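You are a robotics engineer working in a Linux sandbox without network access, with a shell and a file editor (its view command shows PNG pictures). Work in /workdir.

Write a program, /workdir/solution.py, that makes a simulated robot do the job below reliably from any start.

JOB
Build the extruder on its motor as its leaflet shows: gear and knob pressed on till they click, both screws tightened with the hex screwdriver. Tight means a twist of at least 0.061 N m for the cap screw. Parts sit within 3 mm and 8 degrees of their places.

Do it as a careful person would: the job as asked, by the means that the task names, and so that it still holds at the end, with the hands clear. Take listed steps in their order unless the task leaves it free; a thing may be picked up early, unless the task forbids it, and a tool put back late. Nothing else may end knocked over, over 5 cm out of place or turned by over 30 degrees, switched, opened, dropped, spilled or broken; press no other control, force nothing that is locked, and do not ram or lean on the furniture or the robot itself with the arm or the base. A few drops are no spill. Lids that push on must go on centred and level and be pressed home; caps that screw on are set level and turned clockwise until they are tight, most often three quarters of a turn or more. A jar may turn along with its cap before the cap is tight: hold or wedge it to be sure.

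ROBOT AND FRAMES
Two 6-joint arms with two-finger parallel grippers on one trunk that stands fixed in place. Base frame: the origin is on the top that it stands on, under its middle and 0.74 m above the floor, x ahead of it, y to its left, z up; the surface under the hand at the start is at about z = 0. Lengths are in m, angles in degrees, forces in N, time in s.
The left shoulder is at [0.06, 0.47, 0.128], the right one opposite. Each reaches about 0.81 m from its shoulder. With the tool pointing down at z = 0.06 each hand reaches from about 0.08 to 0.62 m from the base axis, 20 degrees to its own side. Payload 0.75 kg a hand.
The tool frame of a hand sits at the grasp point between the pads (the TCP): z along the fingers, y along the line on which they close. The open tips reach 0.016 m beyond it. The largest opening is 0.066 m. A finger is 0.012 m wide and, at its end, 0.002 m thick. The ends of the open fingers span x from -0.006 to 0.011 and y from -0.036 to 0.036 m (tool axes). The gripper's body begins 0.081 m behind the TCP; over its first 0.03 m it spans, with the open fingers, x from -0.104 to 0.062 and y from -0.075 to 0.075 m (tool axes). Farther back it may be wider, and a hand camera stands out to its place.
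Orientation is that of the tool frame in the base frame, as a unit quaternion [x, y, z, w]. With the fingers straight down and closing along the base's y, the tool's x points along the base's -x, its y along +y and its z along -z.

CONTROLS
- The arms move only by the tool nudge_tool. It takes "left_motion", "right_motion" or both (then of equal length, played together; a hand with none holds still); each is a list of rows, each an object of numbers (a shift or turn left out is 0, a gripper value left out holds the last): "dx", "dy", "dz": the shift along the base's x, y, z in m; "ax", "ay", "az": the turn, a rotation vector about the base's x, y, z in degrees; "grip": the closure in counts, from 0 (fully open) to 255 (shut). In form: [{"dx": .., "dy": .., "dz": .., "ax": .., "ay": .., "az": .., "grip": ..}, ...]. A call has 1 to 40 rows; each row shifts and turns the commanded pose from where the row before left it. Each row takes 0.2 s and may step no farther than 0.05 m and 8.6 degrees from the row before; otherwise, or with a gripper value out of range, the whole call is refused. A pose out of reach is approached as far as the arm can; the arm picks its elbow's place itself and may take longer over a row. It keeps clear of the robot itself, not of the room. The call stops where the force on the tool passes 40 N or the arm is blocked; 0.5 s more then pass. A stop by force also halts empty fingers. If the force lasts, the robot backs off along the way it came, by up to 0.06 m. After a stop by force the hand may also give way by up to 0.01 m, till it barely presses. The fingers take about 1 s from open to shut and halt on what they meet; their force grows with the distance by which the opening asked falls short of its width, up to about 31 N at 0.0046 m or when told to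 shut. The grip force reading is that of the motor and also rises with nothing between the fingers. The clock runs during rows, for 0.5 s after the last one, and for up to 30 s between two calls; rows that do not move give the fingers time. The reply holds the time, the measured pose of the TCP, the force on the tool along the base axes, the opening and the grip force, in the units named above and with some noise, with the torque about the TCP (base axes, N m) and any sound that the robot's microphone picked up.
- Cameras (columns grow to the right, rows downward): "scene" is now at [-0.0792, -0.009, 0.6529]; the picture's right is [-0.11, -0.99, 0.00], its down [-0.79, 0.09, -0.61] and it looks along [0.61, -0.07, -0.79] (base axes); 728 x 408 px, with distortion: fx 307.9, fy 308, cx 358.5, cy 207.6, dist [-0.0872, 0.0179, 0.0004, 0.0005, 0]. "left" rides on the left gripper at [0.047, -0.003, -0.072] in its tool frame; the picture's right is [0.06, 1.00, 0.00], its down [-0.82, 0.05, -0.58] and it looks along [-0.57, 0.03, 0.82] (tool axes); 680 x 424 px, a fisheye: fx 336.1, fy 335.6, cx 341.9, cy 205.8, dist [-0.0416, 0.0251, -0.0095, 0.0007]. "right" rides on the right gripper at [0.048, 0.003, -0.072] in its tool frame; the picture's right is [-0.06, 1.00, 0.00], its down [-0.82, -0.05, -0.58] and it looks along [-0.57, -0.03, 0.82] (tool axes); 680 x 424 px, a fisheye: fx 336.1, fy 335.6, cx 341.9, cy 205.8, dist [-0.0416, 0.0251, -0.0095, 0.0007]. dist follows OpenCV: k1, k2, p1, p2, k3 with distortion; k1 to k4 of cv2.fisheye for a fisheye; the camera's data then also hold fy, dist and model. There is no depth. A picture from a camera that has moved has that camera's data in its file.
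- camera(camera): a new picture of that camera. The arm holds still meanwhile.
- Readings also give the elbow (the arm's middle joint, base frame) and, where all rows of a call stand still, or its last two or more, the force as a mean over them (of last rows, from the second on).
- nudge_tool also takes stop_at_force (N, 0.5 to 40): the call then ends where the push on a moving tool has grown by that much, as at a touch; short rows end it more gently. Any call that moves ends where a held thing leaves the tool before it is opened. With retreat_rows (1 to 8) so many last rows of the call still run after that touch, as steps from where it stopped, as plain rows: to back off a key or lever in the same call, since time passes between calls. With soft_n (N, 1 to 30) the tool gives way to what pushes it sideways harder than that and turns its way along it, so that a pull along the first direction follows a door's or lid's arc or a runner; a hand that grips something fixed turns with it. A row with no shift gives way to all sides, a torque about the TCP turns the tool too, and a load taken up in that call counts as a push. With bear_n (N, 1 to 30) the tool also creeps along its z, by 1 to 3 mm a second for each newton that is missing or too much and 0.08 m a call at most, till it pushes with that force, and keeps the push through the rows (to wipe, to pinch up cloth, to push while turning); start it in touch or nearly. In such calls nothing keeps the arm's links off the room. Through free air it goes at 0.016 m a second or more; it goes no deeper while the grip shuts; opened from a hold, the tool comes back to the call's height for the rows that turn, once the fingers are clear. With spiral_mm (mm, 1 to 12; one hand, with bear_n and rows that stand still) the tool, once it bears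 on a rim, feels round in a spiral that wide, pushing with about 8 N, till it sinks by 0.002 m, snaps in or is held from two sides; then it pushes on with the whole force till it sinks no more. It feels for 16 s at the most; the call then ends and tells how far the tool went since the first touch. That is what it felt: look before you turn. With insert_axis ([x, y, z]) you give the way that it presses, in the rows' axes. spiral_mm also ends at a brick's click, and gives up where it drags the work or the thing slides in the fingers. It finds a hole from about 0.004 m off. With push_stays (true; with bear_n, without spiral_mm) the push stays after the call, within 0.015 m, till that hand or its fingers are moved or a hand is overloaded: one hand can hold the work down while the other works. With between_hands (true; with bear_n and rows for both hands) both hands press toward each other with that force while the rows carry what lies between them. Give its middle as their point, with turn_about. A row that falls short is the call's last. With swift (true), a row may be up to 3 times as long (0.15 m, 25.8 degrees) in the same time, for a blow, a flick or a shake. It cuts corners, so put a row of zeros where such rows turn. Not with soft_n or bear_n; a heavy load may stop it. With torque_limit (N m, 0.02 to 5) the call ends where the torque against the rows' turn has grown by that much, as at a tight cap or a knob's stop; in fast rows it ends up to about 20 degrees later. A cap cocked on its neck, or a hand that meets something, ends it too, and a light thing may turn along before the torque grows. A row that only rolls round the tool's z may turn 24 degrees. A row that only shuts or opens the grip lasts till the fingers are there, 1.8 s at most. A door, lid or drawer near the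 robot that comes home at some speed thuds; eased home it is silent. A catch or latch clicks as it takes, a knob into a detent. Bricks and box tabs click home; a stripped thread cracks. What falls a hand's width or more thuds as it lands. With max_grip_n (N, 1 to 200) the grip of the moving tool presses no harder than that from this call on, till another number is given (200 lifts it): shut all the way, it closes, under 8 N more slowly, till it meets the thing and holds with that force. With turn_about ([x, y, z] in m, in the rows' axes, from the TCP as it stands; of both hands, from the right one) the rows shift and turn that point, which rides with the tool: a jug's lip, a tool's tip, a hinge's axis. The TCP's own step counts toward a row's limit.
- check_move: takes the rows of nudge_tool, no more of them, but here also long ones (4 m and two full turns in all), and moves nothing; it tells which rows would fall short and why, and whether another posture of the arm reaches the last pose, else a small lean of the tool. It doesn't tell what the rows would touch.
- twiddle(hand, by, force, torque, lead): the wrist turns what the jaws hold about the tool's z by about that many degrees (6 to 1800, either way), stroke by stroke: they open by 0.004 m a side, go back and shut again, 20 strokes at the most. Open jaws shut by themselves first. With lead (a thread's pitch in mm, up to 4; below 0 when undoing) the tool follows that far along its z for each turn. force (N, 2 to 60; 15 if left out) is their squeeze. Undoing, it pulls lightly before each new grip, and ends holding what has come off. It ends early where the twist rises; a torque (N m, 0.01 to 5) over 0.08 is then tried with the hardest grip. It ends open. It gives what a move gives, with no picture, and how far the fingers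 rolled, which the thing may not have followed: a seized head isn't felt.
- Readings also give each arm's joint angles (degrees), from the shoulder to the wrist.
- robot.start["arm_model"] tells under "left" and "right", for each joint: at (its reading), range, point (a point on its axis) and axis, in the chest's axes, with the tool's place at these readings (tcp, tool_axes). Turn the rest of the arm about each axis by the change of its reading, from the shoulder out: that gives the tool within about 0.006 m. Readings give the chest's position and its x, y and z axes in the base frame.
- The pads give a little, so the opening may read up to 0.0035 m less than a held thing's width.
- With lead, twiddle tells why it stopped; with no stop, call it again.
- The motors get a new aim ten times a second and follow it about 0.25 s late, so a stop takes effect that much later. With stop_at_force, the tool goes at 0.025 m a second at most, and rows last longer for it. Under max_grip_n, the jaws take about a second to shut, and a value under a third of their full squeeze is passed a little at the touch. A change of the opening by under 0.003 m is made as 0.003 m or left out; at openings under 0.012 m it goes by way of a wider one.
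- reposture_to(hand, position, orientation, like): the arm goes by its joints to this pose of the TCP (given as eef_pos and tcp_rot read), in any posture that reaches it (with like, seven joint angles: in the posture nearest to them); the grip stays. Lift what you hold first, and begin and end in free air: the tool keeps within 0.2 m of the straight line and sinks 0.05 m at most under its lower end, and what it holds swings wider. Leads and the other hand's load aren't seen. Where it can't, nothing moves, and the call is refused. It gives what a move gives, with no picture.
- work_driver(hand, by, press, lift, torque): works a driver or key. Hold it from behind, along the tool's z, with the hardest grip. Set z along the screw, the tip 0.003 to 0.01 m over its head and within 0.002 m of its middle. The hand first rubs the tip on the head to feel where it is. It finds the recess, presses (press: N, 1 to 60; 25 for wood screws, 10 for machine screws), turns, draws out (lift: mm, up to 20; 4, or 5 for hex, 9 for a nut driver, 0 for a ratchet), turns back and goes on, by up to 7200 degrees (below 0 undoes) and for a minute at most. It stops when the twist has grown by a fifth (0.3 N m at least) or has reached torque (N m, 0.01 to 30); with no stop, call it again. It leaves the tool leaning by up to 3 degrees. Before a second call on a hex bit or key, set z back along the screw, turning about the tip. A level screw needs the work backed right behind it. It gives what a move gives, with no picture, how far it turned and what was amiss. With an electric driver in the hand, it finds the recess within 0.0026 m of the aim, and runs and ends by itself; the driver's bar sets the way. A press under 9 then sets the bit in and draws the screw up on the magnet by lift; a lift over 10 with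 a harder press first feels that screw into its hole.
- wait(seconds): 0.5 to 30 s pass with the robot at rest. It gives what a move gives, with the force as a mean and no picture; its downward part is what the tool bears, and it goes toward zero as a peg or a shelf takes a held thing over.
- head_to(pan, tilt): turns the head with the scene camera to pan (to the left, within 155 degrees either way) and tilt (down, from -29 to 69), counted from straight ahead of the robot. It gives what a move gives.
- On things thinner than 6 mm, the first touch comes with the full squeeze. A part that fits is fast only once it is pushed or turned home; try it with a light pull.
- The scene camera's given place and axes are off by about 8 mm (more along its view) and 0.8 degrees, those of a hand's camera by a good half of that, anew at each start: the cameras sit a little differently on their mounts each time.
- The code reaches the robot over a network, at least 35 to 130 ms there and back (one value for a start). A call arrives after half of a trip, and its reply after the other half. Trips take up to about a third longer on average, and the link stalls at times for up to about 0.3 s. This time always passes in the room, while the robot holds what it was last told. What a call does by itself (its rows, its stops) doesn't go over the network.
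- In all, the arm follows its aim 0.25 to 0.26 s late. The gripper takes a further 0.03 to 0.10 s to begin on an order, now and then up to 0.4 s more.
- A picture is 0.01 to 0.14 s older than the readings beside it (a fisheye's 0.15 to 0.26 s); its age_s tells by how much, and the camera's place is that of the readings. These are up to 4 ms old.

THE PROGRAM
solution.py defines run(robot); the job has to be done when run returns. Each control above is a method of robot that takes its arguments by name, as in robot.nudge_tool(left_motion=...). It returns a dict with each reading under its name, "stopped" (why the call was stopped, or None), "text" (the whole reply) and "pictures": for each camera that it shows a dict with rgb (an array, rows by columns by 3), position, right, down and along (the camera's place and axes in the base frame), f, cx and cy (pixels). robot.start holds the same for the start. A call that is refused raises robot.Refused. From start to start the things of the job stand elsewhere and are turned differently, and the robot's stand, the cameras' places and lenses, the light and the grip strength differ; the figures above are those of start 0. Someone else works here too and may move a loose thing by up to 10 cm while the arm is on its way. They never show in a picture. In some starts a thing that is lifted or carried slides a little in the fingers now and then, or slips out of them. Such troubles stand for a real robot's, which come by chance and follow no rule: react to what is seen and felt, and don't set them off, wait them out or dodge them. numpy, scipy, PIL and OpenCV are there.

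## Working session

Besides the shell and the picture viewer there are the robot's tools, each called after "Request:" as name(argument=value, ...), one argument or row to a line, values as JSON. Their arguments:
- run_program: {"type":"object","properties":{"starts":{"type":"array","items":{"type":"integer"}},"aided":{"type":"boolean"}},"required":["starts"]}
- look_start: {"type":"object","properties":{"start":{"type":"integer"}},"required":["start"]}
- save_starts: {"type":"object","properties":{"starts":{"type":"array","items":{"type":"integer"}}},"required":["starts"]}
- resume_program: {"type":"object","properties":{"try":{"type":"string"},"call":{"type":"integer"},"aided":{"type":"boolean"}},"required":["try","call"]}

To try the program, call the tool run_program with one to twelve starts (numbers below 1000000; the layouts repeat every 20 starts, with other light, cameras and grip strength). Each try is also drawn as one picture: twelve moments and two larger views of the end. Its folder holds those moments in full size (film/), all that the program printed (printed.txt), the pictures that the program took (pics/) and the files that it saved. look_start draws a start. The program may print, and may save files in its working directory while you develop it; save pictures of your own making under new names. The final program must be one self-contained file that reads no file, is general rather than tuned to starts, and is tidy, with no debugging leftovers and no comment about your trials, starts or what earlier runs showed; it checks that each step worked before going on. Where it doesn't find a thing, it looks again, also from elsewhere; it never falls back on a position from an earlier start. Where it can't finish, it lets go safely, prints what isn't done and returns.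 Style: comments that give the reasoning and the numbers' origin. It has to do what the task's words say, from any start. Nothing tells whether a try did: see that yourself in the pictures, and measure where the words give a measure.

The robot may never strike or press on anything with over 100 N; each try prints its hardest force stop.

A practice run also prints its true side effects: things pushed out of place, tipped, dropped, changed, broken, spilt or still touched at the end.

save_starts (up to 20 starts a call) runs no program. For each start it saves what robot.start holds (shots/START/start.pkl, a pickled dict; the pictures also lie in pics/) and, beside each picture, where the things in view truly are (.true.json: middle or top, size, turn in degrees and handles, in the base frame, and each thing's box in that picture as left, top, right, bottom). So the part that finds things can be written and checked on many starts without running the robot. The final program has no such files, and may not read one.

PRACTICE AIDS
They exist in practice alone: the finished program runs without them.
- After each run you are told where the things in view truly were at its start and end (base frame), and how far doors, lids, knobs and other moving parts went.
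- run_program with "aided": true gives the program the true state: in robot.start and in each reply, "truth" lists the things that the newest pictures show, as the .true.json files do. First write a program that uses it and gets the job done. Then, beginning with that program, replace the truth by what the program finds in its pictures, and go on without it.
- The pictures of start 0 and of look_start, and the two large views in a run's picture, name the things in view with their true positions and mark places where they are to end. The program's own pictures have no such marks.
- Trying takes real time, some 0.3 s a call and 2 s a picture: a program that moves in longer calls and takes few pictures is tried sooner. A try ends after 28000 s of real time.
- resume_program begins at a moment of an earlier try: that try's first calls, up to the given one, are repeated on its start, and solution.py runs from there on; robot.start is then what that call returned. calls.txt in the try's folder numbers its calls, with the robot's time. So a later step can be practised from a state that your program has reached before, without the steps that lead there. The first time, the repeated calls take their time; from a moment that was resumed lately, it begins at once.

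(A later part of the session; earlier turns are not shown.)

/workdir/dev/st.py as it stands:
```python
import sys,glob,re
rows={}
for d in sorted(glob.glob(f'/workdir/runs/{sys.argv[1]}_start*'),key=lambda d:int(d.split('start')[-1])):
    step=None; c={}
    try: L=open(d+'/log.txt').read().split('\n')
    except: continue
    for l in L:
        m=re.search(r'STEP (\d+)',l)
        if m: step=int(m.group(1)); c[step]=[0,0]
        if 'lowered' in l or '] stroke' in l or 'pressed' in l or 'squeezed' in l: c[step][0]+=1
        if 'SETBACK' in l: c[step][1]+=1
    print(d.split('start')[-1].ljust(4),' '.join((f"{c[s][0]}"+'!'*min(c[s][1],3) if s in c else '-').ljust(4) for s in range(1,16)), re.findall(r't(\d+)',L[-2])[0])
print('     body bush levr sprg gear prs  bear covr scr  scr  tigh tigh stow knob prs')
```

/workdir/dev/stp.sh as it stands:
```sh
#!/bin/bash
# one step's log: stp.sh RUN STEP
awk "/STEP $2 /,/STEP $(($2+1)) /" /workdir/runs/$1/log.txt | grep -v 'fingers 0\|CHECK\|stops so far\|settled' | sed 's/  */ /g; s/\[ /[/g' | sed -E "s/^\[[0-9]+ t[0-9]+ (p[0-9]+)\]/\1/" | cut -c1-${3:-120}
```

Request:
run_program(
  starts=[22,29,52,56,59,58,62,67,70,72,75,79],
)

```text
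start 22: the program ran to its end; ended at 2162 s after 1303 calls; force stops 0; side effects: none; picture: runs/037_start22/film.png
truly, at the start (base frame, m): extruder body middle [0.206, 0.043, 0.011], turned 143.0 degrees; pivot bush middle [0.407, 0.047, 0.008], turned 16.0 degrees; tension lever middle [0.184, -0.112, 0.007], turned -13.0 degrees; idler bearing middle [0.398, -0.13, 0.004], turned -71.0 degrees; extruder cover middle [0.358, 0.253, 0.007], turned 175.0 degrees; pressure spring middle [0.45, -0.005, 0.005], turned 74.0 degrees; cap screw middle [0.395, -0.2, 0.022], turned 90.0 degrees; cap screw middle [0.395, -0.234, 0.022], turned 90.0 degrees; drive gear middle [0.343, 0.081, 0.007], turned 169.0 degrees; feed knob middle [0.42, -0.058, 0.007], turned 17.0 degrees; hex screwdriver middle [0.393, -0.281, 0.076], turned -90.0 degrees; spring rest middle [0.295, -0.27, 0.003], turned -90.0 degrees; spent cartridge middle [0.342, 0.336, 0.028], turned -78.0 degrees; extruder leaflet middle [0.609, 0.034, 0.133], turned -86.0 degrees; new cartridge middle [0.311, 0.433, 0.028], turned -155.0 degrees; fan hood middle [0.44, 0.43, 0.02], turned -96.0 degrees
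truly, at the end (base frame, m): extruder body middle [0.34, -0.03, 0.071], turned -89.0 degrees; tension lever middle [0.352, -0.026, 0.073], turned -88.0 degrees; idler bearing middle [0.34, -0.052, 0.075], turned -8.0 degrees; extruder cover middle [0.341, -0.03, 0.089], turned -90.0 degrees; cap screw middle [0.317, -0.053, 0.073], turned -108.0 degrees; cap screw middle [0.317, -0.006, 0.073], turned -136.0 degrees; feed knob middle [0.34, -0.03, 0.095], turned -106.0 degrees; hex screwdriver middle [0.394, -0.279, 0.076], turned -90.0 degrees; spent cartridge middle [0.342, 0.336, 0.028], turned -78.0 degrees; new cartridge middle [0.311, 0.433, 0.028], turned -155.0 degrees; spring rest middle [0.295, -0.27, 0.003], turned -90.0 degrees; fan hood middle [0.44, 0.43, 0.02], turned -96.0 degrees; filter tub middle [0.33, 0.59, 0.033], turned -90.0 degrees
slips: ['bush', 'screw', 'gear']
Trying again to put in the bush: the bush slipped out of the fingers
Trying again to put in the gear: the gear slipped out of the fingers
Trying again to put in the screw: the screw slipped out of the fingers
Built.
sim 2162 s, 1303 calls, 201 pictures, cpu 140 s

start 29: the program ran to its end; ended at 2261 s after 1441 calls; force stops 0; side effects: none; picture: runs/037_start29/film.png
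truly, at the start (base frame, m): extruder body middle [0.342, 0.231, 0.011], turned 127.0 degrees; pivot bush middle [0.423, 0.093, 0.008], turned 20.0 degrees; tension lever middle [0.213, 0.133, 0.007], turned -31.0 degrees; idler bearing middle [0.447, 0.011, 0.004], turned 24.0 degrees; extruder cover middle [0.348, 0.332, 0.007], turned -29.0 degrees; pressure spring middle [0.335, -0.089, 0.005], turned 57.0 degrees; cap screw middle [0.395, -0.1, 0.022], turned 90.0 degrees; cap screw middle [0.395, -0.134, 0.022], turned 90.0 degrees; drive gear middle [0.401, -0.252, 0.007], turned 77.0 degrees; feed knob middle [0.216, 0.009, 0.007], turned -139.0 degrees; hex screwdriver middle [0.393, -0.181, 0.076], turned -90.0 degrees; spring rest middle [0.295, -0.17, 0.003], turned -90.0 degrees; spent cartridge middle [0.342, 0.435, 0.028], turned -78.0 degrees; extruder leaflet middle [0.619, 0.19, 0.133], turned -92.0 degrees; new cartridge middle [0.311, 0.533, 0.028], turned -155.0 degrees
truly, at the end (base frame, m): extruder body middle [0.34, 0.07, 0.071], turned -90.0 degrees; tension lever middle [0.354, 0.075, 0.073], turned -90.0 degrees; idler bearing middle [0.341, 0.049, 0.075], turned 4.0 degrees; extruder cover middle [0.34, 0.07, 0.089], turned -90.0 degrees; cap screw middle [0.317, 0.047, 0.073], turned -14.0 degrees; cap screw middle [0.317, 0.093, 0.073], turned -167.0 degrees; feed knob middle [0.34, 0.07, 0.095], turned -22.0 degrees; hex screwdriver middle [0.398, -0.181, 0.076], turned -89.0 degrees; spent cartridge middle [0.342, 0.435, 0.028], turned -78.0 degrees; spring rest middle [0.295, -0.17, 0.003], turned -90.0 degrees; new cartridge middle [0.311, 0.533, 0.028], turned -155.0 degrees; fan hood middle [0.44, 0.53, 0.02], turned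 -96.0 degrees
slips: ['screw', 'lever', 'body']
Trying again to put in the body: the body slipped out of the fingers
Trying again to put in the lever: the lever slipped out of the fingers
Trying again to put in the lever: the lever is not where it was
Trying again to put in the screw: the screw slipped out of the fingers
Trying again to tighten a screw: the driver has shifted too far in the fingers
Built.
sim 2261 s, 1441 calls, 226 pictures, cpu 321 s

start 52: the program ran to its end; ended at 2222 s after 1355 calls; force stops 0; side effects: ex rest was pushed out of place; picture: runs/037_start52/film.png
truly, at the start (base frame, m): extruder body middle [0.241, 0.144, 0.011], turned -111.0 degrees; pivot bush middle [0.379, 0.007, 0.008], turned -7.0 degrees; tension lever middle [0.02, 0.113, 0.007], turned 16.0 degrees; idler bearing middle [0.163, -0.025, 0.004], turned -37.0 degrees; extruder cover middle [0.395, 0.15, 0.007], turned -141.0 degrees; pressure spring middle [0.387, 0.068, 0.005], turned -162.0 degrees; cap screw middle [0.345, -0.15, 0.022], turned 90.0 degrees; cap screw middle [0.345, -0.184, 0.022], turned 90.0 degrees; drive gear middle [0.201, -0.081, 0.007], turned 178.0 degrees; feed knob middle [0.349, -0.078, 0.007], turned -81.0 degrees; hex screwdriver middle [0.343, -0.231, 0.076], turned -90.0 degrees; extruder leaflet middle [0.57, 0.033, 0.133], turned -89.0 degrees; spring rest middle [0.245, -0.22, 0.003], turned -90.0 degrees; spent cartridge middle [0.292, 0.386, 0.028], turned -78.0 degrees; new cartridge middle [0.261, 0.483, 0.028], turned -155.0 degrees
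truly, at the end (base frame, m): extruder body middle [0.29, 0.02, 0.071], turned -90.0 degrees; tension lever middle [0.303, 0.025, 0.073], turned -88.0 degrees; idler bearing middle [0.291, -0.001, 0.075], turned 65.0 degrees; extruder cover middle [0.29, 0.02, 0.089], turned -90.0 degrees; cap screw middle [0.267, -0.003, 0.073], turned 53.0 degrees; cap screw middle [0.266, 0.044, 0.073], turned 160.0 degrees; feed knob middle [0.29, 0.02, 0.095], turned -142.0 degrees; hex screwdriver middle [0.342, -0.228, 0.075], turned 151.0 degrees; spent cartridge middle [0.292, 0.386, 0.028], turned -78.0 degrees; spring rest middle [0.184, -0.24, 0.003], turned 167.0 degrees; new cartridge middle [0.261, 0.483, 0.028], turned -155.0 degrees; fan hood middle [0.39, 0.48, 0.02], turned -96.0 degrees; filter tub middle [0.28, 0.64, 0.033], turned -90.0 degrees
slips: ['driver', 'gear', 'spring']
Trying again to put in the body: the body slipped out of the fingers
Trying again to put in the spring: the spring slipped out of the fingers
Trying again to put in the gear: the gear slipped out of the fingers
Trying again to tighten a screw: the driver slipped out of the fingers
Trying again to tighten a screw: the driver is not where it was
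Trying again to tighten a screw: it found no way there; nothing moved
Built.
sim 2222 s, 1355 calls, 205 pictures, cpu 253 s

start 56: the program ran to its end; ended at 2374 s after 1225 calls; force stops 0; side effects: none; picture: runs/037_start56/film.png
truly, at the start (base frame, m): extruder body middle [0.193, 0.199, 0.011], turned 64.0 degrees; pivot bush middle [0.102, 0.271, 0.008], turned 129.0 degrees; tension lever middle [0.324, 0.145, 0.007], turned -144.0 degrees; idler bearing middle [0.429, -0.168, 0.004], turned -120.0 degrees; extruder cover middle [0.311, 0.283, 0.007], turned 143.0 degrees; pressure spring middle [0.307, -0.092, 0.005], turned 48.0 degrees; cap screw middle [0.345, -0.15, 0.022], turned 90.0 degrees; cap screw middle [0.345, -0.184, 0.022], turned 90.0 degrees; drive gear middle [0.433, -0.05, 0.007], turned -95.0 degrees; feed knob middle [0.101, 0.052, 0.007], turned -160.0 degrees; hex screwdriver middle [0.343, -0.231, 0.076], turned -90.0 degrees; extruder leaflet middle [0.572, 0.01, 0.133], turned -89.0 degrees; spring rest middle [0.245, -0.22, 0.003], turned -90.0 degrees; spent cartridge middle [0.292, 0.386, 0.028], turned -78.0 degrees; new cartridge middle [0.261, 0.483, 0.028], turned -155.0 degrees; fan hood middle [0.39, 0.48, 0.02], turned -96.0 degrees
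truly, at the end (base frame, m): extruder body middle [0.29, 0.02, 0.071], turned -89.0 degrees; tension lever middle [0.302, 0.025, 0.073], turned -89.0 degrees; idler bearing middle [0.29, -0.001, 0.076], turned 76.0 degrees; extruder cover middle [0.29, 0.02, 0.089], turned -89.0 degrees; pressure spring middle [0.294, 0.042, 0.072], turned 90.0 degrees; cap screw middle [0.267, -0.003, 0.077], turned 148.0 degrees; cap screw middle [0.266, 0.044, 0.077], turned -102.0 degrees; feed knob middle [0.094, 0.052, 0.007], turned -170.0 degrees; spent cartridge middle [0.292, 0.386, 0.028], turned -78.0 degrees; new cartridge middle [0.261, 0.483, 0.028], turned -155.0 degrees; spring rest middle [0.245, -0.22, 0.003], turned -90.0 degrees; fan hood middle [0.39, 0.48, 0.02], turned -96.0 degrees; hex screwdriver middle [0.143, -0.018, 0.012], turned -140.0 degrees; filter tub middle [0.28, 0.64, 0.033], turned -90.0 degrees
slips: ['cover', 'driver', 'gear']
Trying again to put in the gear: the gear slipped out of the fingers
Trying again to put in the cover: the cover slipped out of the fingers
Trying again to tighten a screw: the driver slipped out of the fingers
Trying again to tighten a screw: the driver is not where it was
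Trying again to tighten a screw: the driver is not where it was
Trying again to tighten a screw: the driver is not where it was
Trying again to tighten a screw: the driver is not where it was
Trying again to tighten a screw: the fingers shut to 26.4 mm on the driver
Trying again to tighten a screw: the fingers shut to 26.7 mm on the driver
Trying again to tighten a screw: the fingers shut to 26.4 mm on the driver
Trying again to tighten a screw: the fingers shut to 26.7 mm on the driver
Trying again to tighten a screw: the fingers shut to 26.7 mm on the driver
Trying again to tighten a screw: the fingers shut to 26.8 mm on the driver
Trying again to tighten a screw: the fingers shut to 26.7 mm on the driver
Giving up at step 11: could not tighten a screw.
sim 2374 s, 1225 calls, 258 pictures, cpu 561 s

start 59: the program ran to its end; ended at 1722 s after 1085 calls; force stops 0; side effects: none; picture: runs/037_start59/film.png
truly, at the start (base frame, m): extruder body middle [0.11, 0.085, 0.011], turned -31.0 degrees; pivot bush middle [0.271, 0.179, 0.008], turned -16.0 degrees; tension lever middle [0.137, -0.205, 0.007], turned -26.0 degrees; idler bearing middle [0.412, -0.179, 0.004], turned -5.0 degrees; extruder cover middle [0.269, 0.03, 0.007], turned 95.0 degrees; pressure spring middle [0.174, -0.104, 0.005], turned -57.0 degrees; cap screw middle [0.345, -0.3, 0.022], turned 90.0 degrees; cap screw middle [0.345, -0.334, 0.022], turned 90.0 degrees; drive gear middle [0.417, -0.054, 0.007], turned -140.0 degrees; feed knob middle [0.249, -0.493, 0.007], turned -25.0 degrees; hex screwdriver middle [0.343, -0.381, 0.076], turned -90.0 degrees; spring rest middle [0.245, -0.37, 0.003], turned -90.0 degrees; spent cartridge middle [0.292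, 0.236, 0.028], turned -78.0 degrees; extruder leaflet middle [0.563, -0.163, 0.133], turned -89.0 degrees; new cartridge middle [0.261, 0.333, 0.028], turned -155.0 degrees; fan hood middle [0.39, 0.33, 0.02], turned -96.0 degrees
truly, at the end (base frame, m): extruder body middle [0.29, -0.13, 0.071], turned -90.0 degrees; pivot bush middle [0.313, -0.153, 0.074], turned -118.0 degrees; tension lever middle [0.302, -0.125, 0.073], turned -89.0 degrees; idler bearing middle [0.289, -0.151, 0.075], turned 55.0 degrees; extruder cover middle [0.29, -0.13, 0.089], turned -90.0 degrees; pressure spring middle [0.294, -0.109, 0.072], turned 90.0 degrees; cap screw middle [0.267, -0.153, 0.073], turned 136.0 degrees; cap screw middle [0.267, -0.106, 0.073], turned 113.0 degrees; drive gear middle [0.29, -0.13, 0.074], turned 67.0 degrees; feed knob middle [0.29, -0.13, 0.095], turned -8.0 degrees; hex screwdriver middle [0.344, -0.378, 0.076], turned -90.0 degrees; new cartridge middle [0.261, 0.333, 0.028], turned -155.0 degrees; spent cartridge middle [0.292, 0.236, 0.028], turned -78.0 degrees; spring rest middle [0.245, -0.37, 0.003], turned -90.0 degrees; filter tub middle [0.28, 0.49, 0.033], turned -90.0 degrees; fan hood middle [0.39, 0.33, 0.02], turned -96.0 degrees
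slips: ['cover', 'body', 'lever']
Trying again to put in the body: the body slipped out of the fingers
Trying again to put in the lever: the lever is not where it was
Trying again to put in the lever: the lever slipped out of the fingers
Trying again to put in the cover: the cover slipped out of the fingers
Built.
sim 1722 s, 1085 calls, 161 pictures, cpu 193 s

start 58: the program ran to its end; ended at 1625 s after 1082 calls; force stops 0; side effects: none; picture: runs/037_start58/film.png
truly, at the start (base frame, m): extruder body middle [0.369, 0.111, 0.011], turned -95.0 degrees; pivot bush middle [0.309, 0.108, 0.008], turned -16.0 degrees; tension lever middle [0.197, 0.15, 0.007], turned 2.0 degrees; idler bearing middle [0.228, -0.05, 0.004], turned 166.0 degrees; extruder cover middle [0.398, 0.229, 0.007], turned -175.0 degrees; pressure spring middle [0.219, -0.221, 0.005], turned -10.0 degrees; cap screw middle [0.395, -0.2, 0.022], turned 90.0 degrees; cap screw middle [0.395, -0.234, 0.022], turned 90.0 degrees; drive gear middle [0.078, -0.203, 0.007], turned -59.0 degrees; feed knob middle [0.432, 0.006, 0.007], turned -138.0 degrees; hex screwdriver middle [0.393, -0.281, 0.076], turned -90.0 degrees; spring rest middle [0.295, -0.27, 0.003], turned -90.0 degrees; spent cartridge middle [0.342, 0.336, 0.028], turned -78.0 degrees; extruder leaflet middle [0.598, 0.023, 0.133], turned -90.0 degrees; new cartridge middle [0.311, 0.433, 0.028], turned -155.0 degrees; fan hood middle [0.44, 0.43, 0.02], turned -96.0 degrees
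truly, at the end (base frame, m): extruder body middle [0.34, -0.03, 0.071], turned -90.0 degrees; tension lever middle [0.353, -0.025, 0.073], turned -90.0 degrees; idler bearing middle [0.339, -0.05, 0.075], turned -92.0 degrees; extruder cover middle [0.341, -0.03, 0.089], turned -90.0 degrees; cap screw middle [0.317, -0.053, 0.073], turned 30.0 degrees; cap screw middle [0.317, -0.006, 0.073], turned -110.0 degrees; feed knob middle [0.34, -0.03, 0.095], turned -63.0 degrees; hex screwdriver middle [0.395, -0.28, 0.076], turned -90.0 degrees; spent cartridge middle [0.342, 0.336, 0.028], turned -78.0 degrees; new cartridge middle [0.311, 0.433, 0.028], turned -155.0 degrees; spring rest middle [0.295, -0.27, 0.003], turned -90.0 degrees; fan hood middle [0.44, 0.43, 0.02], turned -96.0 degrees; filter tub middle [0.33, 0.59, 0.033], turned -90.0 degrees
slips: ['body', 'screw', 'bearing']
Trying again to put in the body: the body is not where it was
Trying again to put in the body: the body slipped out of the fingers
Trying again to put in the bearing: the bearing slipped out of the fingers
Trying again to put in the screw: the screw slipped out of the fingers
Built.
sim 1625 s, 1082 calls, 178 pictures, cpu 154 s

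start 62: the program ran to its end; ended at 1634 s after 1081 calls; force stops 0; side effects: none; picture: runs/037_start62/film.png
truly, at the start (base frame, m): extruder body middle [0.206, 0.043, 0.011], turned 143.0 degrees; pivot bush middle [0.407, 0.047, 0.008], turned 16.0 degrees; tension lever middle [0.184, -0.112, 0.007], turned -13.0 degrees; idler bearing middle [0.398, -0.13, 0.004], turned -71.0 degrees; extruder cover middle [0.358, 0.253, 0.007], turned 175.0 degrees; pressure spring middle [0.45, -0.005, 0.005], turned 74.0 degrees; cap screw middle [0.395, -0.2, 0.022], turned 90.0 degrees; cap screw middle [0.395, -0.234, 0.022], turned 90.0 degrees; drive gear middle [0.343, 0.081, 0.007], turned 169.0 degrees; feed knob middle [0.42, -0.058, 0.007], turned 17.0 degrees; hex screwdriver middle [0.393, -0.281, 0.076], turned -90.0 degrees; spring rest middle [0.295, -0.27, 0.003], turned -90.0 degrees; spent cartridge middle [0.342, 0.336, 0.028], turned -78.0 degrees; extruder leaflet middle [0.609, 0.034, 0.133], turned -86.0 degrees; new cartridge middle [0.311, 0.433, 0.028], turned -155.0 degrees; fan hood middle [0.44, 0.43, 0.02], turned -96.0 degrees
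truly, at the end (base frame, m): extruder body middle [0.34, -0.03, 0.071], turned -89.0 degrees; tension lever middle [0.353, -0.026, 0.073], turned -88.0 degrees; idler bearing middle [0.34, -0.052, 0.075], turned -93.0 degrees; extruder cover middle [0.341, -0.031, 0.089], turned -90.0 degrees; cap screw middle [0.317, -0.053, 0.073], turned 117.0 degrees; cap screw middle [0.317, -0.006, 0.073], turned -111.0 degrees; feed knob middle [0.34, -0.03, 0.095], turned -104.0 degrees; hex screwdriver middle [0.392, -0.281, 0.076], turned -90.0 degrees; spent cartridge middle [0.342, 0.336, 0.028], turned -78.0 degrees; new cartridge middle [0.311, 0.433, 0.028], turned -155.0 degrees; spring rest middle [0.295, -0.27, 0.003], turned -90.0 degrees; fan hood middle [0.44, 0.43, 0.02], turned -96.0 degrees; filter tub middle [0.33, 0.59, 0.033], turned -90.0 degrees
slips: ['bearing', 'bush', 'gear']
Trying again to put in the bush: the bush is not where it was
Trying again to put in the bush: the bush slipped out of the fingers
Trying again to put in the gear: the gear slipped out of the fingers
Trying again to put in the bearing: the bearing slipped out of the fingers
Built.
sim 1634 s, 1081 calls, 172 pictures, cpu 108 s

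start 67: the program ran to its end; ended at 2941 s after 1399 calls; force stops 0; side effects: none; picture: runs/037_start67/film.png
truly, at the start (base frame, m): extruder body middle [0.338, 0.132, 0.011], turned 120.0 degrees; pivot bush middle [0.188, -0.122, 0.008], turned -179.0 degrees; tension lever middle [0.219, 0.036, 0.007], turned -18.0 degrees; idler bearing middle [0.231, -0.338, 0.004], turned -80.0 degrees; extruder cover middle [0.27, -0.17, 0.007], turned -101.0 degrees; pressure spring middle [0.48, -0.107, 0.005], turned 105.0 degrees; cap screw middle [0.395, -0.25, 0.022], turned 90.0 degrees; cap screw middle [0.395, -0.284, 0.022], turned 90.0 degrees; drive gear middle [0.463, -0.142, 0.007], turned -4.0 degrees; feed knob middle [0.342, -0.374, 0.007], turned 103.0 degrees; hex screwdriver middle [0.393, -0.331, 0.076], turned -90.0 degrees; spring rest middle [0.295, -0.32, 0.003], turned -90.0 degrees; spent cartridge middle [0.342, 0.285, 0.028], turned -78.0 degrees; extruder leaflet middle [0.621, -0.063, 0.133], turned -91.0 degrees; new cartridge middle [0.311, 0.383, 0.028], turned -155.0 degrees; fan hood middle [0.44, 0.38, 0.02], turned -96.0 degrees
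truly, at the end (base frame, m): extruder body middle [0.34, -0.08, 0.071], turned -90.0 degrees; tension lever middle [0.353, -0.075, 0.073], turned -89.0 degrees; idler bearing middle [0.34, -0.101, 0.076], turned 54.0 degrees; extruder cover middle [0.339, -0.08, 0.089], turned -90.0 degrees; cap screw middle [0.316, -0.103, 0.077], turned 86.0 degrees; cap screw middle [0.316, -0.056, 0.077], turned -137.0 degrees; feed knob middle [0.342, -0.374, 0.007], turned 103.0 degrees; new cartridge middle [0.311, 0.383, 0.028], turned -155.0 degrees; spent cartridge middle [0.342, 0.285, 0.028], turned -78.0 degrees; spring rest middle [0.295, -0.32, 0.003], turned -90.0 degrees; hex screwdriver middle [0.356, -0.218, 0.012], turned -79.0 degrees; fan hood middle [0.44, 0.38, 0.02], turned -96.0 degrees; filter tub middle [0.33, 0.54, 0.033], turned -90.0 degrees
slips: ['driver', 'cover', 'spring']
Trying again to put in the spring: the spring slipped out of the fingers
Trying again to put in the cover: the cover slipped out of the fingers
Trying again to tighten a screw: the driver slipped out of the fingers
Trying again to tighten a screw: the driver is not where it was
Trying again to tighten a screw: the driver is not where it was
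Trying again to tighten a screw: the driver is not where it was
Trying again to tighten a screw: the driver is not where it was
Trying again to tighten a screw: the driver is not where it was
Trying again to tighten a screw: the driver is not where it was
Trying again to tighten a screw: the driver is not where it was
Trying again to tighten a screw: the driver is not where it was
Trying again to tighten a screw: the driver is not where it was
Trying again to tighten a screw: the driver is not where it was
Trying again to tighten a screw: the driver is not where it was
Giving up at step 11: could not tighten a screw.
sim 2941 s, 1399 calls, 287 pictures, cpu 1142 s

start 70: the program ran to its end; ended at 1601 s after 1056 calls; force stops 0; side effects: none; picture: runs/037_start70/film.png
truly, at the start (base frame, m): extruder body middle [0.207, 0.148, 0.011], turned 55.0 degrees; pivot bush middle [0.115, -0.057, 0.008], turned -48.0 degrees; tension lever middle [0.3, 0.153, 0.007], turned 102.0 degrees; idler bearing middle [0.195, -0.193, 0.004], turned 61.0 degrees; extruder cover middle [0.445, 0.129, 0.007], turned 92.0 degrees; pressure spring middle [0.446, -0.16, 0.005], turned -37.0 degrees; cap screw middle [0.395, -0.25, 0.022], turned 90.0 degrees; cap screw middle [0.395, -0.284, 0.022], turned 90.0 degrees; drive gear middle [0.272, -0.001, 0.007], turned -163.0 degrees; feed knob middle [0.454, -0.22, 0.007], turned 157.0 degrees; hex screwdriver middle [0.393, -0.331, 0.076], turned -90.0 degrees; spent cartridge middle [0.342, 0.285, 0.028], turned -78.0 degrees; spring rest middle [0.295, -0.32, 0.003], turned -90.0 degrees; extruder leaflet middle [0.601, -0.154, 0.133], turned -87.0 degrees; new cartridge middle [0.311, 0.383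, 0.028], turned -155.0 degrees; fan hood middle [0.44, 0.38, 0.02], turned -96.0 degrees
truly, at the end (base frame, m): extruder body middle [0.34, -0.081, 0.071], turned -90.0 degrees; tension lever middle [0.353, -0.076, 0.073], turned -89.0 degrees; idler bearing middle [0.34, -0.102, 0.075], turned -177.0 degrees; extruder cover middle [0.34, -0.081, 0.089], turned -90.0 degrees; pressure spring middle [0.344, -0.06, 0.072], turned -90.0 degrees; cap screw middle [0.317, -0.103, 0.073], turned 33.0 degrees; cap screw middle [0.317, -0.057, 0.073], turned -74.0 degrees; feed knob middle [0.34, -0.08, 0.095], turned 81.0 degrees; hex screwdriver middle [0.394, -0.329, 0.076], turned -90.0 degrees; new cartridge middle [0.311, 0.383, 0.028], turned -155.0 degrees; spent cartridge middle [0.342, 0.285, 0.028], turned -78.0 degrees; spring rest middle [0.295, -0.32, 0.003], turned -90.0 degrees; fan hood middle [0.44, 0.38, 0.02], turned -96.0 degrees; filter tub middle [0.33, 0.54, 0.033], turned -90.0 degrees
slips: ['bush', 'screw', 'gear']
Trying again to put in the bush: the bush slipped out of the fingers
Trying again to put in the gear: the gear slipped out of the fingers
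Trying again to put in the screw: the screw slipped out of the fingers
Built.
sim 1601 s, 1056 calls, 173 pictures, cpu 147 s

start 72: the program ran to its end; ended at 2352 s after 1424 calls; force stops 1, the hardest at 48 N; side effects: none; picture: runs/037_start72/film.png
truly, at the start (base frame, m): extruder body middle [0.241, 0.144, 0.011], turned -111.0 degrees; pivot bush middle [0.379, 0.007, 0.008], turned -7.0 degrees; tension lever middle [0.02, 0.113, 0.007], turned 16.0 degrees; idler bearing middle [0.163, -0.025, 0.004], turned -37.0 degrees; extruder cover middle [0.395, 0.15, 0.007], turned -141.0 degrees; pressure spring middle [0.387, 0.068, 0.005], turned -162.0 degrees; cap screw middle [0.345, -0.15, 0.022], turned 90.0 degrees; cap screw middle [0.345, -0.184, 0.022], turned 90.0 degrees; drive gear middle [0.201, -0.081, 0.007], turned 178.0 degrees; feed knob middle [0.349, -0.078, 0.007], turned -81.0 degrees; hex screwdriver middle [0.343, -0.231, 0.076], turned -90.0 degrees; spent cartridge middle [0.292, 0.385, 0.028], turned -78.0 degrees; spring rest middle [0.245, -0.22, 0.003], turned -90.0 degrees; extruder leaflet middle [0.57, 0.033, 0.133], turned -89.0 degrees; new cartridge middle [0.261, 0.483, 0.028], turned -155.0 degrees; fan hood middle [0.39, 0.48, 0.02], turned -96.0 degrees
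truly, at the end (base frame, m): extruder body middle [0.29, 0.02, 0.071], turned -90.0 degrees; tension lever middle [0.304, 0.025, 0.073], turned -89.0 degrees; idler bearing middle [0.291, -0.001, 0.075], turned -64.0 degrees; extruder cover middle [0.29, 0.019, 0.089], turned -89.0 degrees; cap screw middle [0.267, -0.004, 0.073], turned 46.0 degrees; cap screw middle [0.267, 0.044, 0.073], turned 164.0 degrees; feed knob middle [0.29, 0.02, 0.095], turned -141.0 degrees; hex screwdriver middle [0.343, -0.23, 0.076], turned -90.0 degrees; spent cartridge middle [0.292, 0.385, 0.028], turned -78.0 degrees; new cartridge middle [0.261, 0.483, 0.028], turned -155.0 degrees; spring rest middle [0.245, -0.22, 0.003], turned -90.0 degrees; fan hood middle [0.39, 0.48, 0.02], turned -96.0 degrees; filter tub middle [0.28, 0.64, 0.033], turned -90.0 degrees
slips: ['lever', 'cover', 'spring']
Trying again to put in the body: stopped in row 9 (left hand): the force on the tool passed its limit at 48 N (the readings are from after the stop); the commanded pose is now the measured one
Trying again to put in the lever: the lever slipped out of the fingers
Trying again to put in the spring: the spring is not where it was
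Trying again to put in the spring: the spring slipped out of the fingers
Trying again to put in the cover: the cover slipped out of the fingers
Trying again to tighten a screw: it found no way there; nothing moved
Trying again to tighten a screw: it found no way there; nothing moved
Trying again to tighten a screw: it found no way there; nothing moved
Trying again to tighten a screw: it found no way there; nothing moved
Trying again to tighten a screw: the driver has shifted too far in the fingers
Built.
sim 2352 s, 1424 calls, 224 pictures, cpu 261 s

start 75: the program ran to its end; ended at 1719 s after 1121 calls; force stops 0; side effects: none; picture: runs/037_start75/film.png
truly, at the start (base frame, m): extruder body middle [0.128, -0.052, 0.011], turned -140.0 degrees; pivot bush middle [0.492, 0.222, 0.008], turned 43.0 degrees; tension lever middle [0.202, 0.125, 0.007], turned -106.0 degrees; idler bearing middle [0.269, -0.164, 0.004], turned 173.0 degrees; extruder cover middle [0.407, 0.141, 0.007], turned -52.0 degrees; pressure spring middle [0.394, -0.159, 0.005], turned 170.0 degrees; cap screw middle [0.395, -0.2, 0.022], turned 90.0 degrees; cap screw middle [0.395, -0.234, 0.022], turned 90.0 degrees; drive gear middle [0.225, -0.206, 0.007], turned -91.0 degrees; feed knob middle [0.438, -0.037, 0.007], turned 35.0 degrees; hex screwdriver middle [0.393, -0.281, 0.076], turned -90.0 degrees; spring rest middle [0.295, -0.27, 0.003], turned -90.0 degrees; spent cartridge middle [0.342, 0.335, 0.028], turned -78.0 degrees; extruder leaflet middle [0.597, -0.032, 0.133], turned -90.0 degrees; new cartridge middle [0.311, 0.433, 0.028], turned -155.0 degrees; fan hood middle [0.44, 0.43, 0.02], turned -96.0 degrees
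truly, at the end (base frame, m): extruder body middle [0.34, -0.03, 0.071], turned -90.0 degrees; tension lever middle [0.353, -0.026, 0.073], turned -89.0 degrees; idler bearing middle [0.34, -0.052, 0.075], turned -55.0 degrees; extruder cover middle [0.34, -0.031, 0.089], turned -90.0 degrees; pressure spring middle [0.345, -0.01, 0.072], turned -90.0 degrees; cap screw middle [0.317, -0.053, 0.073], turned 81.0 degrees; cap screw middle [0.317, -0.007, 0.073], turned 152.0 degrees; feed knob middle [0.34, -0.03, 0.095], turned -66.0 degrees; hex screwdriver middle [0.397, -0.278, 0.076], turned -90.0 degrees; spent cartridge middle [0.342, 0.335, 0.028], turned -78.0 degrees; new cartridge middle [0.311, 0.433, 0.028], turned -155.0 degrees; spring rest middle [0.295, -0.27, 0.003], turned -90.0 degrees; fan hood middle [0.44, 0.43, 0.02], turned -96.0 degrees; filter tub middle [0.33, 0.59, 0.033], turned -90.0 degrees
slips: ['screw', 'knob', 'body']
Trying again to put in the body: the body slipped out of the fingers
Trying again to put in the screw: the screw slipped out of the fingers
Trying again to put in the knob: the knob slipped out of the fingers
Built.
sim 1719 s, 1121 calls, 176 pictures, cpu 189 s

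start 79: the program ran to its end; ended at 1619 s after 1049 calls; force stops 0; side effects: none; picture: runs/037_start79/film.png
truly, at the start (base frame, m): extruder body middle [0.11, 0.085, 0.011], turned -31.0 degrees; pivot bush middle [0.271, 0.179, 0.008], turned -16.0 degrees; tension lever middle [0.137, -0.205, 0.007], turned -26.0 degrees; idler bearing middle [0.412, -0.179, 0.004], turned -5.0 degrees; extruder cover middle [0.269, 0.03, 0.007], turned 95.0 degrees; pressure spring middle [0.174, -0.104, 0.005], turned -57.0 degrees; cap screw middle [0.345, -0.3, 0.022], turned 90.0 degrees; cap screw middle [0.345, -0.334, 0.022], turned 90.0 degrees; drive gear middle [0.417, -0.054, 0.007], turned -140.0 degrees; feed knob middle [0.249, -0.493, 0.007], turned -25.0 degrees; hex screwdriver middle [0.343, -0.381, 0.076], turned -90.0 degrees; spring rest middle [0.245, -0.37, 0.003], turned -90.0 degrees; extruder leaflet middle [0.563, -0.163, 0.133], turned -89.0 degrees; spent cartridge middle [0.292, 0.236, 0.028], turned -78.0 degrees; new cartridge middle [0.261, 0.333, 0.028], turned -155.0 degrees; fan hood middle [0.39, 0.33, 0.02], turned -96.0 degrees
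truly, at the end (base frame, m): extruder body middle [0.29, -0.13, 0.071], turned -89.0 degrees; pivot bush middle [0.314, -0.153, 0.074], turned -110.0 degrees; tension lever middle [0.302, -0.125, 0.073], turned -88.0 degrees; idler bearing middle [0.29, -0.152, 0.075], turned 59.0 degrees; extruder cover middle [0.291, -0.13, 0.089], turned -90.0 degrees; pressure spring middle [0.294, -0.109, 0.071], turned -89.0 degrees; cap screw middle [0.267, -0.153, 0.073], turned 33.0 degrees; cap screw middle [0.267, -0.106, 0.073], turned 114.0 degrees; drive gear middle [0.29, -0.13, 0.074], turned 69.0 degrees; feed knob middle [0.29, -0.13, 0.095], turned -8.0 degrees; hex screwdriver middle [0.348, -0.381, 0.076], turned -90.0 degrees; new cartridge middle [0.261, 0.333, 0.028], turned -155.0 degrees; spent cartridge middle [0.292, 0.236, 0.028], turned -78.0 degrees; spring rest middle [0.245, -0.37, 0.003], turned -90.0 degrees; filter tub middle [0.28, 0.49, 0.033], turned -90.0 degrees; fan hood middle [0.39, 0.33, 0.02], turned -96.0 degrees
slips: ['bearing', 'screw', 'lever']
Trying again to put in the body: the body is not where it was
Trying again to put in the lever: the lever slipped out of the fingers
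Trying again to put in the bearing: the bearing slipped out of the fingers
Trying again to put in the screw: the screw slipped out of the fingers
Built.
sim 1619 s, 1049 calls, 170 pictures, cpu 159 s
```

```bash
cd /workdir; python3 dev/st.py 037; dev/stp.sh 037_start72 1 170 | head -30; cat src/50_servo.py
```

```text
22   1    1!   1    1    1!   1    1    1    3!   4    7    7    1    1    1    2155
29   1!   1    1!!  1    1    1    2    2    7!   1    10   8!   1    2    1    2258
52   1!   1    1    1!   1!   1    1    1    4    1    8!!  8!   1    4    1    2216
56   1    1    1    1    2!   1    1    1!   2    1    0!!! -    -    -    -    2366
58   1!!  1    1    1    1    1    1!   2    4!   1    7    7    1    1    1    1621
59   1!   1    1!!  1    1    1    1    2!   4    1    7    7    1    5    1    1719
62   1    1!!  1    3    1!   1    1!   1    2    1    8    7    1    2    1    1627
67   1    1    1    1!   1    1    1    2!   2    1    0!!! -    -    -    -    2937
70   1    1!   1    3    1!   1    1    1    3!   1    7    9    1    1    1    1598
72   1!   1    1!   2!!  1    1    1    2!   2    1    7    9!!! 1    1    1    2346
75   1!   1    1    2    1    1    1    1    5!   1    7    11   1    1!   1    1712
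79   1!   1    1!   1    1    1    1!   1    3!   1    7    7    1    4    1    1616
     body bush levr sprg gear prs  bear covr scr  scr  tigh tigh stow knob prs
p9 STEP 1 put in the body
p11 see body 0.60 435 m 0.94 [0.4 1.07 0.25 -0.04 -0.2 -20.72] 1.4s
p11 lead body (0, 0, 0) 0.60 0.98
p11 see body 0.60 434 m 0.93 [0.05 -0.03 0.19 -0.09 -0.18 0. ] 0.1s
p11 PLAN body left 0.50 best put 0.41 lean 0.00 tilt 0.03
p12 see body 0.67 402 m 0.96 [0.16 0.74 1.12 -0. 0.18 -0.01] 0.1s
p13 see body 0.61 400 m 0.96 [-0.48 0.4 0.84 0. 0.23 -0.1 ] 0.1s
p13 ! nudge_tool stopped in row 9 (left hand): the force on the tool passed its limit at 48 N (the readings are from after the stop); the commanded pose is now the measur
p13 SETBACK put in the body stopped in row 9 (left hand): the force on the tool passed its limit at 48 N (the readings are from after the stop); the commanded pose is now
p14 see body 0.65 432 m 0.93 [0.41 0.84 0.08 -0.1 -0.24 -20.49] 0.6s
p14 lead body (0, 0, 0) 0.65 0.98
p14 see body 0.65 432 m 0.94 [0.04 -0.03 0.07 -0.15 -0.22 0.02] 0.2s
p14 PLAN body left 0.49 best put 0.39 lean 0.00 tilt 0.04
p15 see body 0.68 399 m 0.95 [-0.25 0.02 0.72 -0.02 0.14 0.11] 0.1s
p16 see body 0.63 400 m 0.96 [-0.17 0.14 0.59 0.02 0.23 0. ] 0.1s
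p17 see body 0.50 354 m 0.95 [-0.88 -0.74 0.42 -0.17 0.21 0.52] 0.1s
p17 took body [0.67 1.39 -0.38 -0.11 -0.1 0.21] width 57.90
p18 see body 0.64 388 m 0.38 [-0.32 0.01 1.91 0.03 0.37 -0.15] 0.3s
p18 see body 0.64 388 m 0.38 [-0.31 0.01 1.92 0.02 0.33 -0.16] 0.3s
p18 see body 0.64 388 m 0.38 [-0.31 0.01 1.92 0.02 0.33 -0.16] 2.5s
p18 held [-0.68 0. -8.55 0.01 -0.02 0.07] 57.90
p19 see body 0.67 388 m 0.37 [-0.84 -0.06 1.23 -0.04 0.23 -0.11] 0.2s
p19 see motor 0.80 424 m 0.00 [-0.59 0.41 -0.39 -0.05 0.09 0.04] 0.1s
p20 see body 0.67 388 m 0.37 [-0.82 -0.05 1.04 -0.09 0.1 -0.06] 0.2s
p20 see motor 0.83 395 m 0.00 [0.03 -0.05 -0.01 -0.09 -0.02 -0.03] 0.0s
p20 grip [-0.59 0.02 -8.85 0.04 0.06 0.11] doubt [0.42 0.25 0.58 0.38 0.37 0.3 ]
p20 lower -0.43 lag -0.43 push 4.31
p20 lowered [1.1 0.72 -0.43 -0.14 -0.11 -0.15]
p21 see motor 0.70 456 m 0.00 [0.02 -0.08 -0.12 -0.09 0.08 -0. ] 0.1s
p21 see body 0.68 311 m 0.00 [0.14 0.52 0.48 -0.1 0.24 -0.25] 0.1s


# ---------------------------------------------------------------------------------------------
# Moving an arm
# ---------------------------------------------------------------------------------------------

WOBBLE = (0.35, 0.35, 0.35, 0.12, 0.12, 0.12)      # what the joint errors leave unexplained, anew in each posture
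SLACK = np.array([0.11, 0.65, 0.5, 0.2, 0.23, 0.22])      # by friction a joint stays this far behind its command
RUN_UP = np.array([0.35, 1.0, 0.5, 0.45, 0.5, 0.6])      # enough to break each joint loose
OPEN = 66.0


class Arm:
    """One arm. Goals are true poses of a frame that rides on the hand; the joints are commanded
    past their goals by what friction holds them back, which is learnt as they move."""

    def __init__(self, robot, world, hand):
        self.robot, self.hand, self.heard = robot, hand, []
        # What it holds, how wide that is, how it last fitted a picture, and how far it has slid along its z.
        self.load, self.held, self.last_fit, self.slid = None, 0.0, None, 0.0
        self.chain = Chain(world, hand)
        self.tool = Frame(world, self.chain, np.eye(4), WOBBLE)
        self.read(robot.start)
        self.mount = inverse(self.chain.at) @ View(robot.start['pictures'][hand]).told
        self.camera, self.tips = (Frame(world, self.tool, at, np.zeros(6)) for at in (self.mount, TIPS))
        self.grip = Frame(world, self.tips, np.eye(4), np.zeros(6))
        self.command = joints_for(hand, raised(self.chain.at, 6.5))      # at rest the tool hangs this far below it
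        self.lead, self.way, self.moves = np.zeros(6), np.zeros(6), 2

    def forget(self):
        """Goes back to what the robot tells of itself, with the errors that it owns to."""
        self.chain.put(None, np.zeros(7), (1.0, 0.7, 0.7, 2.0, 2.0, 2.5, 0.2))
        self.camera.put(self.tool, self.mount, (4, 4, 7, 0.4, 0.4, 0.4))
        self.tips.put(self.tool, TIPS, (1.2, 0.6, 1.2, 0.4, 0.4, 0.4))

    def read(self, reply):
        told = {key[len(self.hand) + 1:]: value for key, value in reply.items() if key.startswith(self.hand + '_')}
        self.joints = joints_for(self.hand, pose(1000 * np.array(told['eef_pos']), Rotation.from_quat(told['tcp_rot']).as_matrix()))
        self.width, self.force = 1000 * told['width'], np.array(told.get('mean force', told['wrist_force']))
        self.torque = told['moment'][2]
        kept = np.exp(-max(0.0, np.abs(self.joints - self.chain.joints).max() - 0.2) / 6)
        self.tool.local = twist(kept * twist_of(self.tool.local))
        self.tool.fade(kept, WOBBLE)
        self.chain.joints = self.joints
        if reply.get('heard'):
            self.heard.append(reply['heard'])
        return reply

    def check_load(self):
        if self.load and self.width < 1.5:
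            lost, self.load = self.load, None
            lost.forget()
            lost.upset = True
            raise Setback(f'the {lost.name} slipped out of the fingers')

    def divided(self, start, end, turning):
        """Joint commands from the start on to the end, each within a row's limits of the one before."""
        step = twist_of(inverse(tool_at(self.hand, start)) @ tool_at(self.hand, end))
        count = int(max(length(step[:3]) / 45, length(step[3:]) / turning, np.abs(end - start).max() / turning)) + 1
        stops = np.linspace(start, end, count + 1)
        return [end] if count == 1 else [joints for a, b in zip(stops, stops[1:]) for joints in self.divided(a, b, turning)]

    def send(self, commands, turning=7.5, **limits):
        """Runs through these joint commands."""
        commands = [joints for a, b in zip([self.command] + commands, commands) for joints in self.divided(a, b, turning)]
        for first in range(0, len(commands), 40):
            poses = [tool_at(self.hand, joints) for joints in [self.command] + commands[first:first + 40]]
            steps = [np.r_[(b - a)[:3, 3] / 1000, turn_of(b[:3, :3] @ a[:3, :3].T)] for a, b in zip(poses, poses[1:])]
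            rows = [dict(zip(('dx', 'dy', 'dz', 'ax', 'ay', 'az'), step.tolist())) for step in steps]
            reply = self.read(self.robot.nudge_tool(**{self.hand + '_motion': rows}, **limits))
            if reply['stopped']:
                # A stop makes the measured pose the commanded one.
                self.command, self.moves = self.joints, 1
                self.rest(1.0)
                raise Setback(reply['stopped'])
            self.command = commands[first:first + 40][-1]
        self.check_load()

    def roll(self, angle, turning=23.0, **limits):
        """Turns the wrist alone, by so much a row."""
        self.send([self.command + (0, 0, 0, 0, 0, angle)], turning, **limits)

    def anchor(self):
        """Makes the robot's command the one that is kept here. Only then does a roll leave the other joints still."""
        at = tool_at(self.hand, self.command)
        self.read(self.robot.reposture_to(hand=self.hand, position=(at[:3, 3] / 1000).tolist(), like=np.insert(self.joints, 2, 0).tolist(),
                                          orientation=Rotation.from_matrix(at[:3, :3]).as_quat().tolist()))

    def rest(self, seconds):
        self.read(self.robot.wait(seconds=seconds))
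        self.check_load()

    def mean_torque(self):
        """The twist about the vertical; one reading of it scatters by 0.02 N m."""
        return np.mean([self.read(self.robot.wait(seconds=0.5))[self.hand + '_moment'][2] for _ in range(4)])

    def aim(self, joints, way):
        """The command that brings the joints to these readings, moving that way."""
        return joints - droop(self.hand, joints) + self.lead + way * SLACK

    def follow(self, goals):
        commands = []
        for last, goal in zip([self.joints] + goals, goals):
            self.way = np.where(np.abs(goal - last) > 0.02, np.sign(goal - last), self.way)
            commands.append(self.aim(goal, self.way))
        self.send(commands)

    def joints_at(self, frame, goal):
        """The joint readings that put the frame there; a goal too far out is met with a lean."""
        joints = joints_for(self.hand, drawn_in(self.hand, goal @ inverse(frame.at) @ self.chain.at, STRETCH + 4))
        return np.clip(joints - self.chain.errors(joints), LOWEST - 4, HIGHEST + 4)

    def line(self, frame, start, goal, step):
        """Joint readings along a straight line, slower at its ends."""
        gap = twist_of(inverse(start) @ goal)
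        return [self.joints_at(frame, between(start, goal, s)) for s in eased(max(length(gap[:3]) / step, length(gap[3:]) / 5))]

    def move(self, frame, goal, step=10.0):
        self.follow(self.line(frame, frame.at, goal, step))

    def rise(self, height, step=10.0):
        self.move(self.tips, raised(self.tips.at, height), step)

    def stroke(self, frame, goal, height):
        """Backs off by that height and comes down on the goal, every joint with a run-up from a
        fixed side, so that friction takes much the same toll each time. Gives what the joints miss."""
        end, above = (self.joints_at(frame, raised(goal, z)) for z in (0, height))
        way = np.where(end - above > -0.1, 1.0, -1.0)
        back = above - way * np.maximum(RUN_UP - np.abs(end - above), 0)
        clear = self.joints_at(frame, raised(frame.at, max(0.0, goal[2, 3] + 0.6 * height - frame.at[2, 3])))
        commands = [self.aim(clear, np.sign(clear - self.joints) * (np.abs(clear - self.joints) > 0.1))]
        commands += [self.aim(back, -way)] * 2
        commands += [self.aim(above + (end - above) * s, way) for s in np.linspace(0.1, 1, int(height / 3.5) + 2)]
        self.way = way
        self.send(commands)
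        return end - self.joints

    def settle(self, frame, goal, within, height=8.0):
        """Strokes till the frame rests that near the goal sideways. Each stroke lands some 0.5 mm
        astray by chance, so the misses are averaged and the demand is eased little by little."""
        for count in range(30):
            miss = self.stroke(frame, goal, height)
            off = (frame.at - goal)[:3, 3]
            if length(off[:2]) < within + 0.025 * count and abs(off[2]) < 1.2 + 0.02 * count:
                break
            self.lead = self.lead + miss * max(0.2, 0.9 if length(off) > 2.5 else 0.7 / (1 + count))
        note('  settled', count + 1, off)

    def sink(self, frame, depth):
        """Carries the last stroke on downwards. Gives how much the push from below grew."""
        before, start = self.force[2], self.joints_at(frame, frame.at)
        rows = int(depth / 3) + 2
        self.send([self.command + self.joints_at(frame, raised(frame.at, -depth * (i + 1) / rows)) - start for i in range(rows)])
        return self.force[2] - before

    def poise(self, tip, point, lifts=(0,), push=0.0):
        """Stands the tool upright with the tip, given in its frame, at these heights over the point in
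        turn, or pushing on it. While the wrist rolls, the other joints creep to where command and load
        balance, so only the shoulder is commanded past its friction. It is level with the work and
        lifts the tip straight up. Gives what the other joints miss."""
        level = turn((0, 0, yaw_of(self.tool.at @ DOWN))) @ DOWN[:3, :3]
        joints = self.joints_at(self.tool, pose(point - level @ tip, level))
        command, reach = joints - droop(self.hand, joints, push) + self.lead, length((point - SHOULDERS[self.hand])[:2])
        command[5] = self.command[5]
        self.send([command - np.eye(6)[1] * (np.degrees(lift / reach) + (0.55 if lift >= lifts[0] > 0 else -0.55)) for lift in lifts])
        self.way = np.zeros(6)
        return (joints - self.joints) * (1, 0, 1, 1, 1, 0)

    def recall(self):
        """After a free move, corrects the idea of the robot's command, which no reading tells."""
        self.command = self.command + (self.aim(self.joints, self.way) - self.command) / self.moves
        self.moves = min(self.moves + 1, 5)

    def back_off(self, height):
        """Goes straight up after a call that left the command in an unknown place."""
        start, rows = self.joints, int(height / 6) + 1
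        self.read(self.robot.nudge_tool(**{self.hand + '_motion': [{'dz': height / rows / 1000}] * rows}))
        self.way, self.moves = np.sign(self.joints - start) * (np.abs(self.joints - start) > 0.3), 1
        self.recall()

    def open_to(self, width):
        counts = int(np.clip(round(255 * (1 - width / OPEN)), 0, 255))
        self.read(self.robot.nudge_tool(**{self.hand + '_motion': [{'grip': counts}]}))

    def picture(self):
        self.rest(0.5)      # a picture is a quarter of a second old
        return View(self.robot.camera(camera=self.hand)['pictures'][self.hand], self.camera)

    def mask_fingers(self, view):
        outline = [FAR_END + 1.5 * (FAR - FAR_END), FAR_END, NEAR_END, OUTER_END, OUTER_END + 1.35 * (OUTER - OUTER_END)]
        path = np.concatenate([np.linspace(a, b, 8) for a, b in zip(outline, outline[1:])])
        hidden = np.zeros_like(view.free)
        for side, points in zip((1, -1), both_sides(path, self.width)):
            pixels = view.project(moved(inverse(self.camera.at) @ self.tips.at, points))
            beyond = [(view.centre[0] + side * 999, pixels[-1, 1]), (view.centre[0] + side * 999, 999), (pixels[0, 0], 999)]
            cv2.fillPoly(hidden, [np.round(np.r_[pixels, beyond]).astype(np.int32)], 1)
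        view.free[cv2.dilate(hidden, np.ones((7, 7), np.uint8)) > 0] = 0


def eased(rows):
    """Shares of a way of about so many rows, with a gentle start and end."""
    if rows < 1:
        return [1.0]
    count = int(rows) + 2
    speeds = np.minimum(np.minimum(np.arange(count) + 1, count - np.arange(count)), 2.5)
    return np.cumsum(speeds) / speeds.sum()
```

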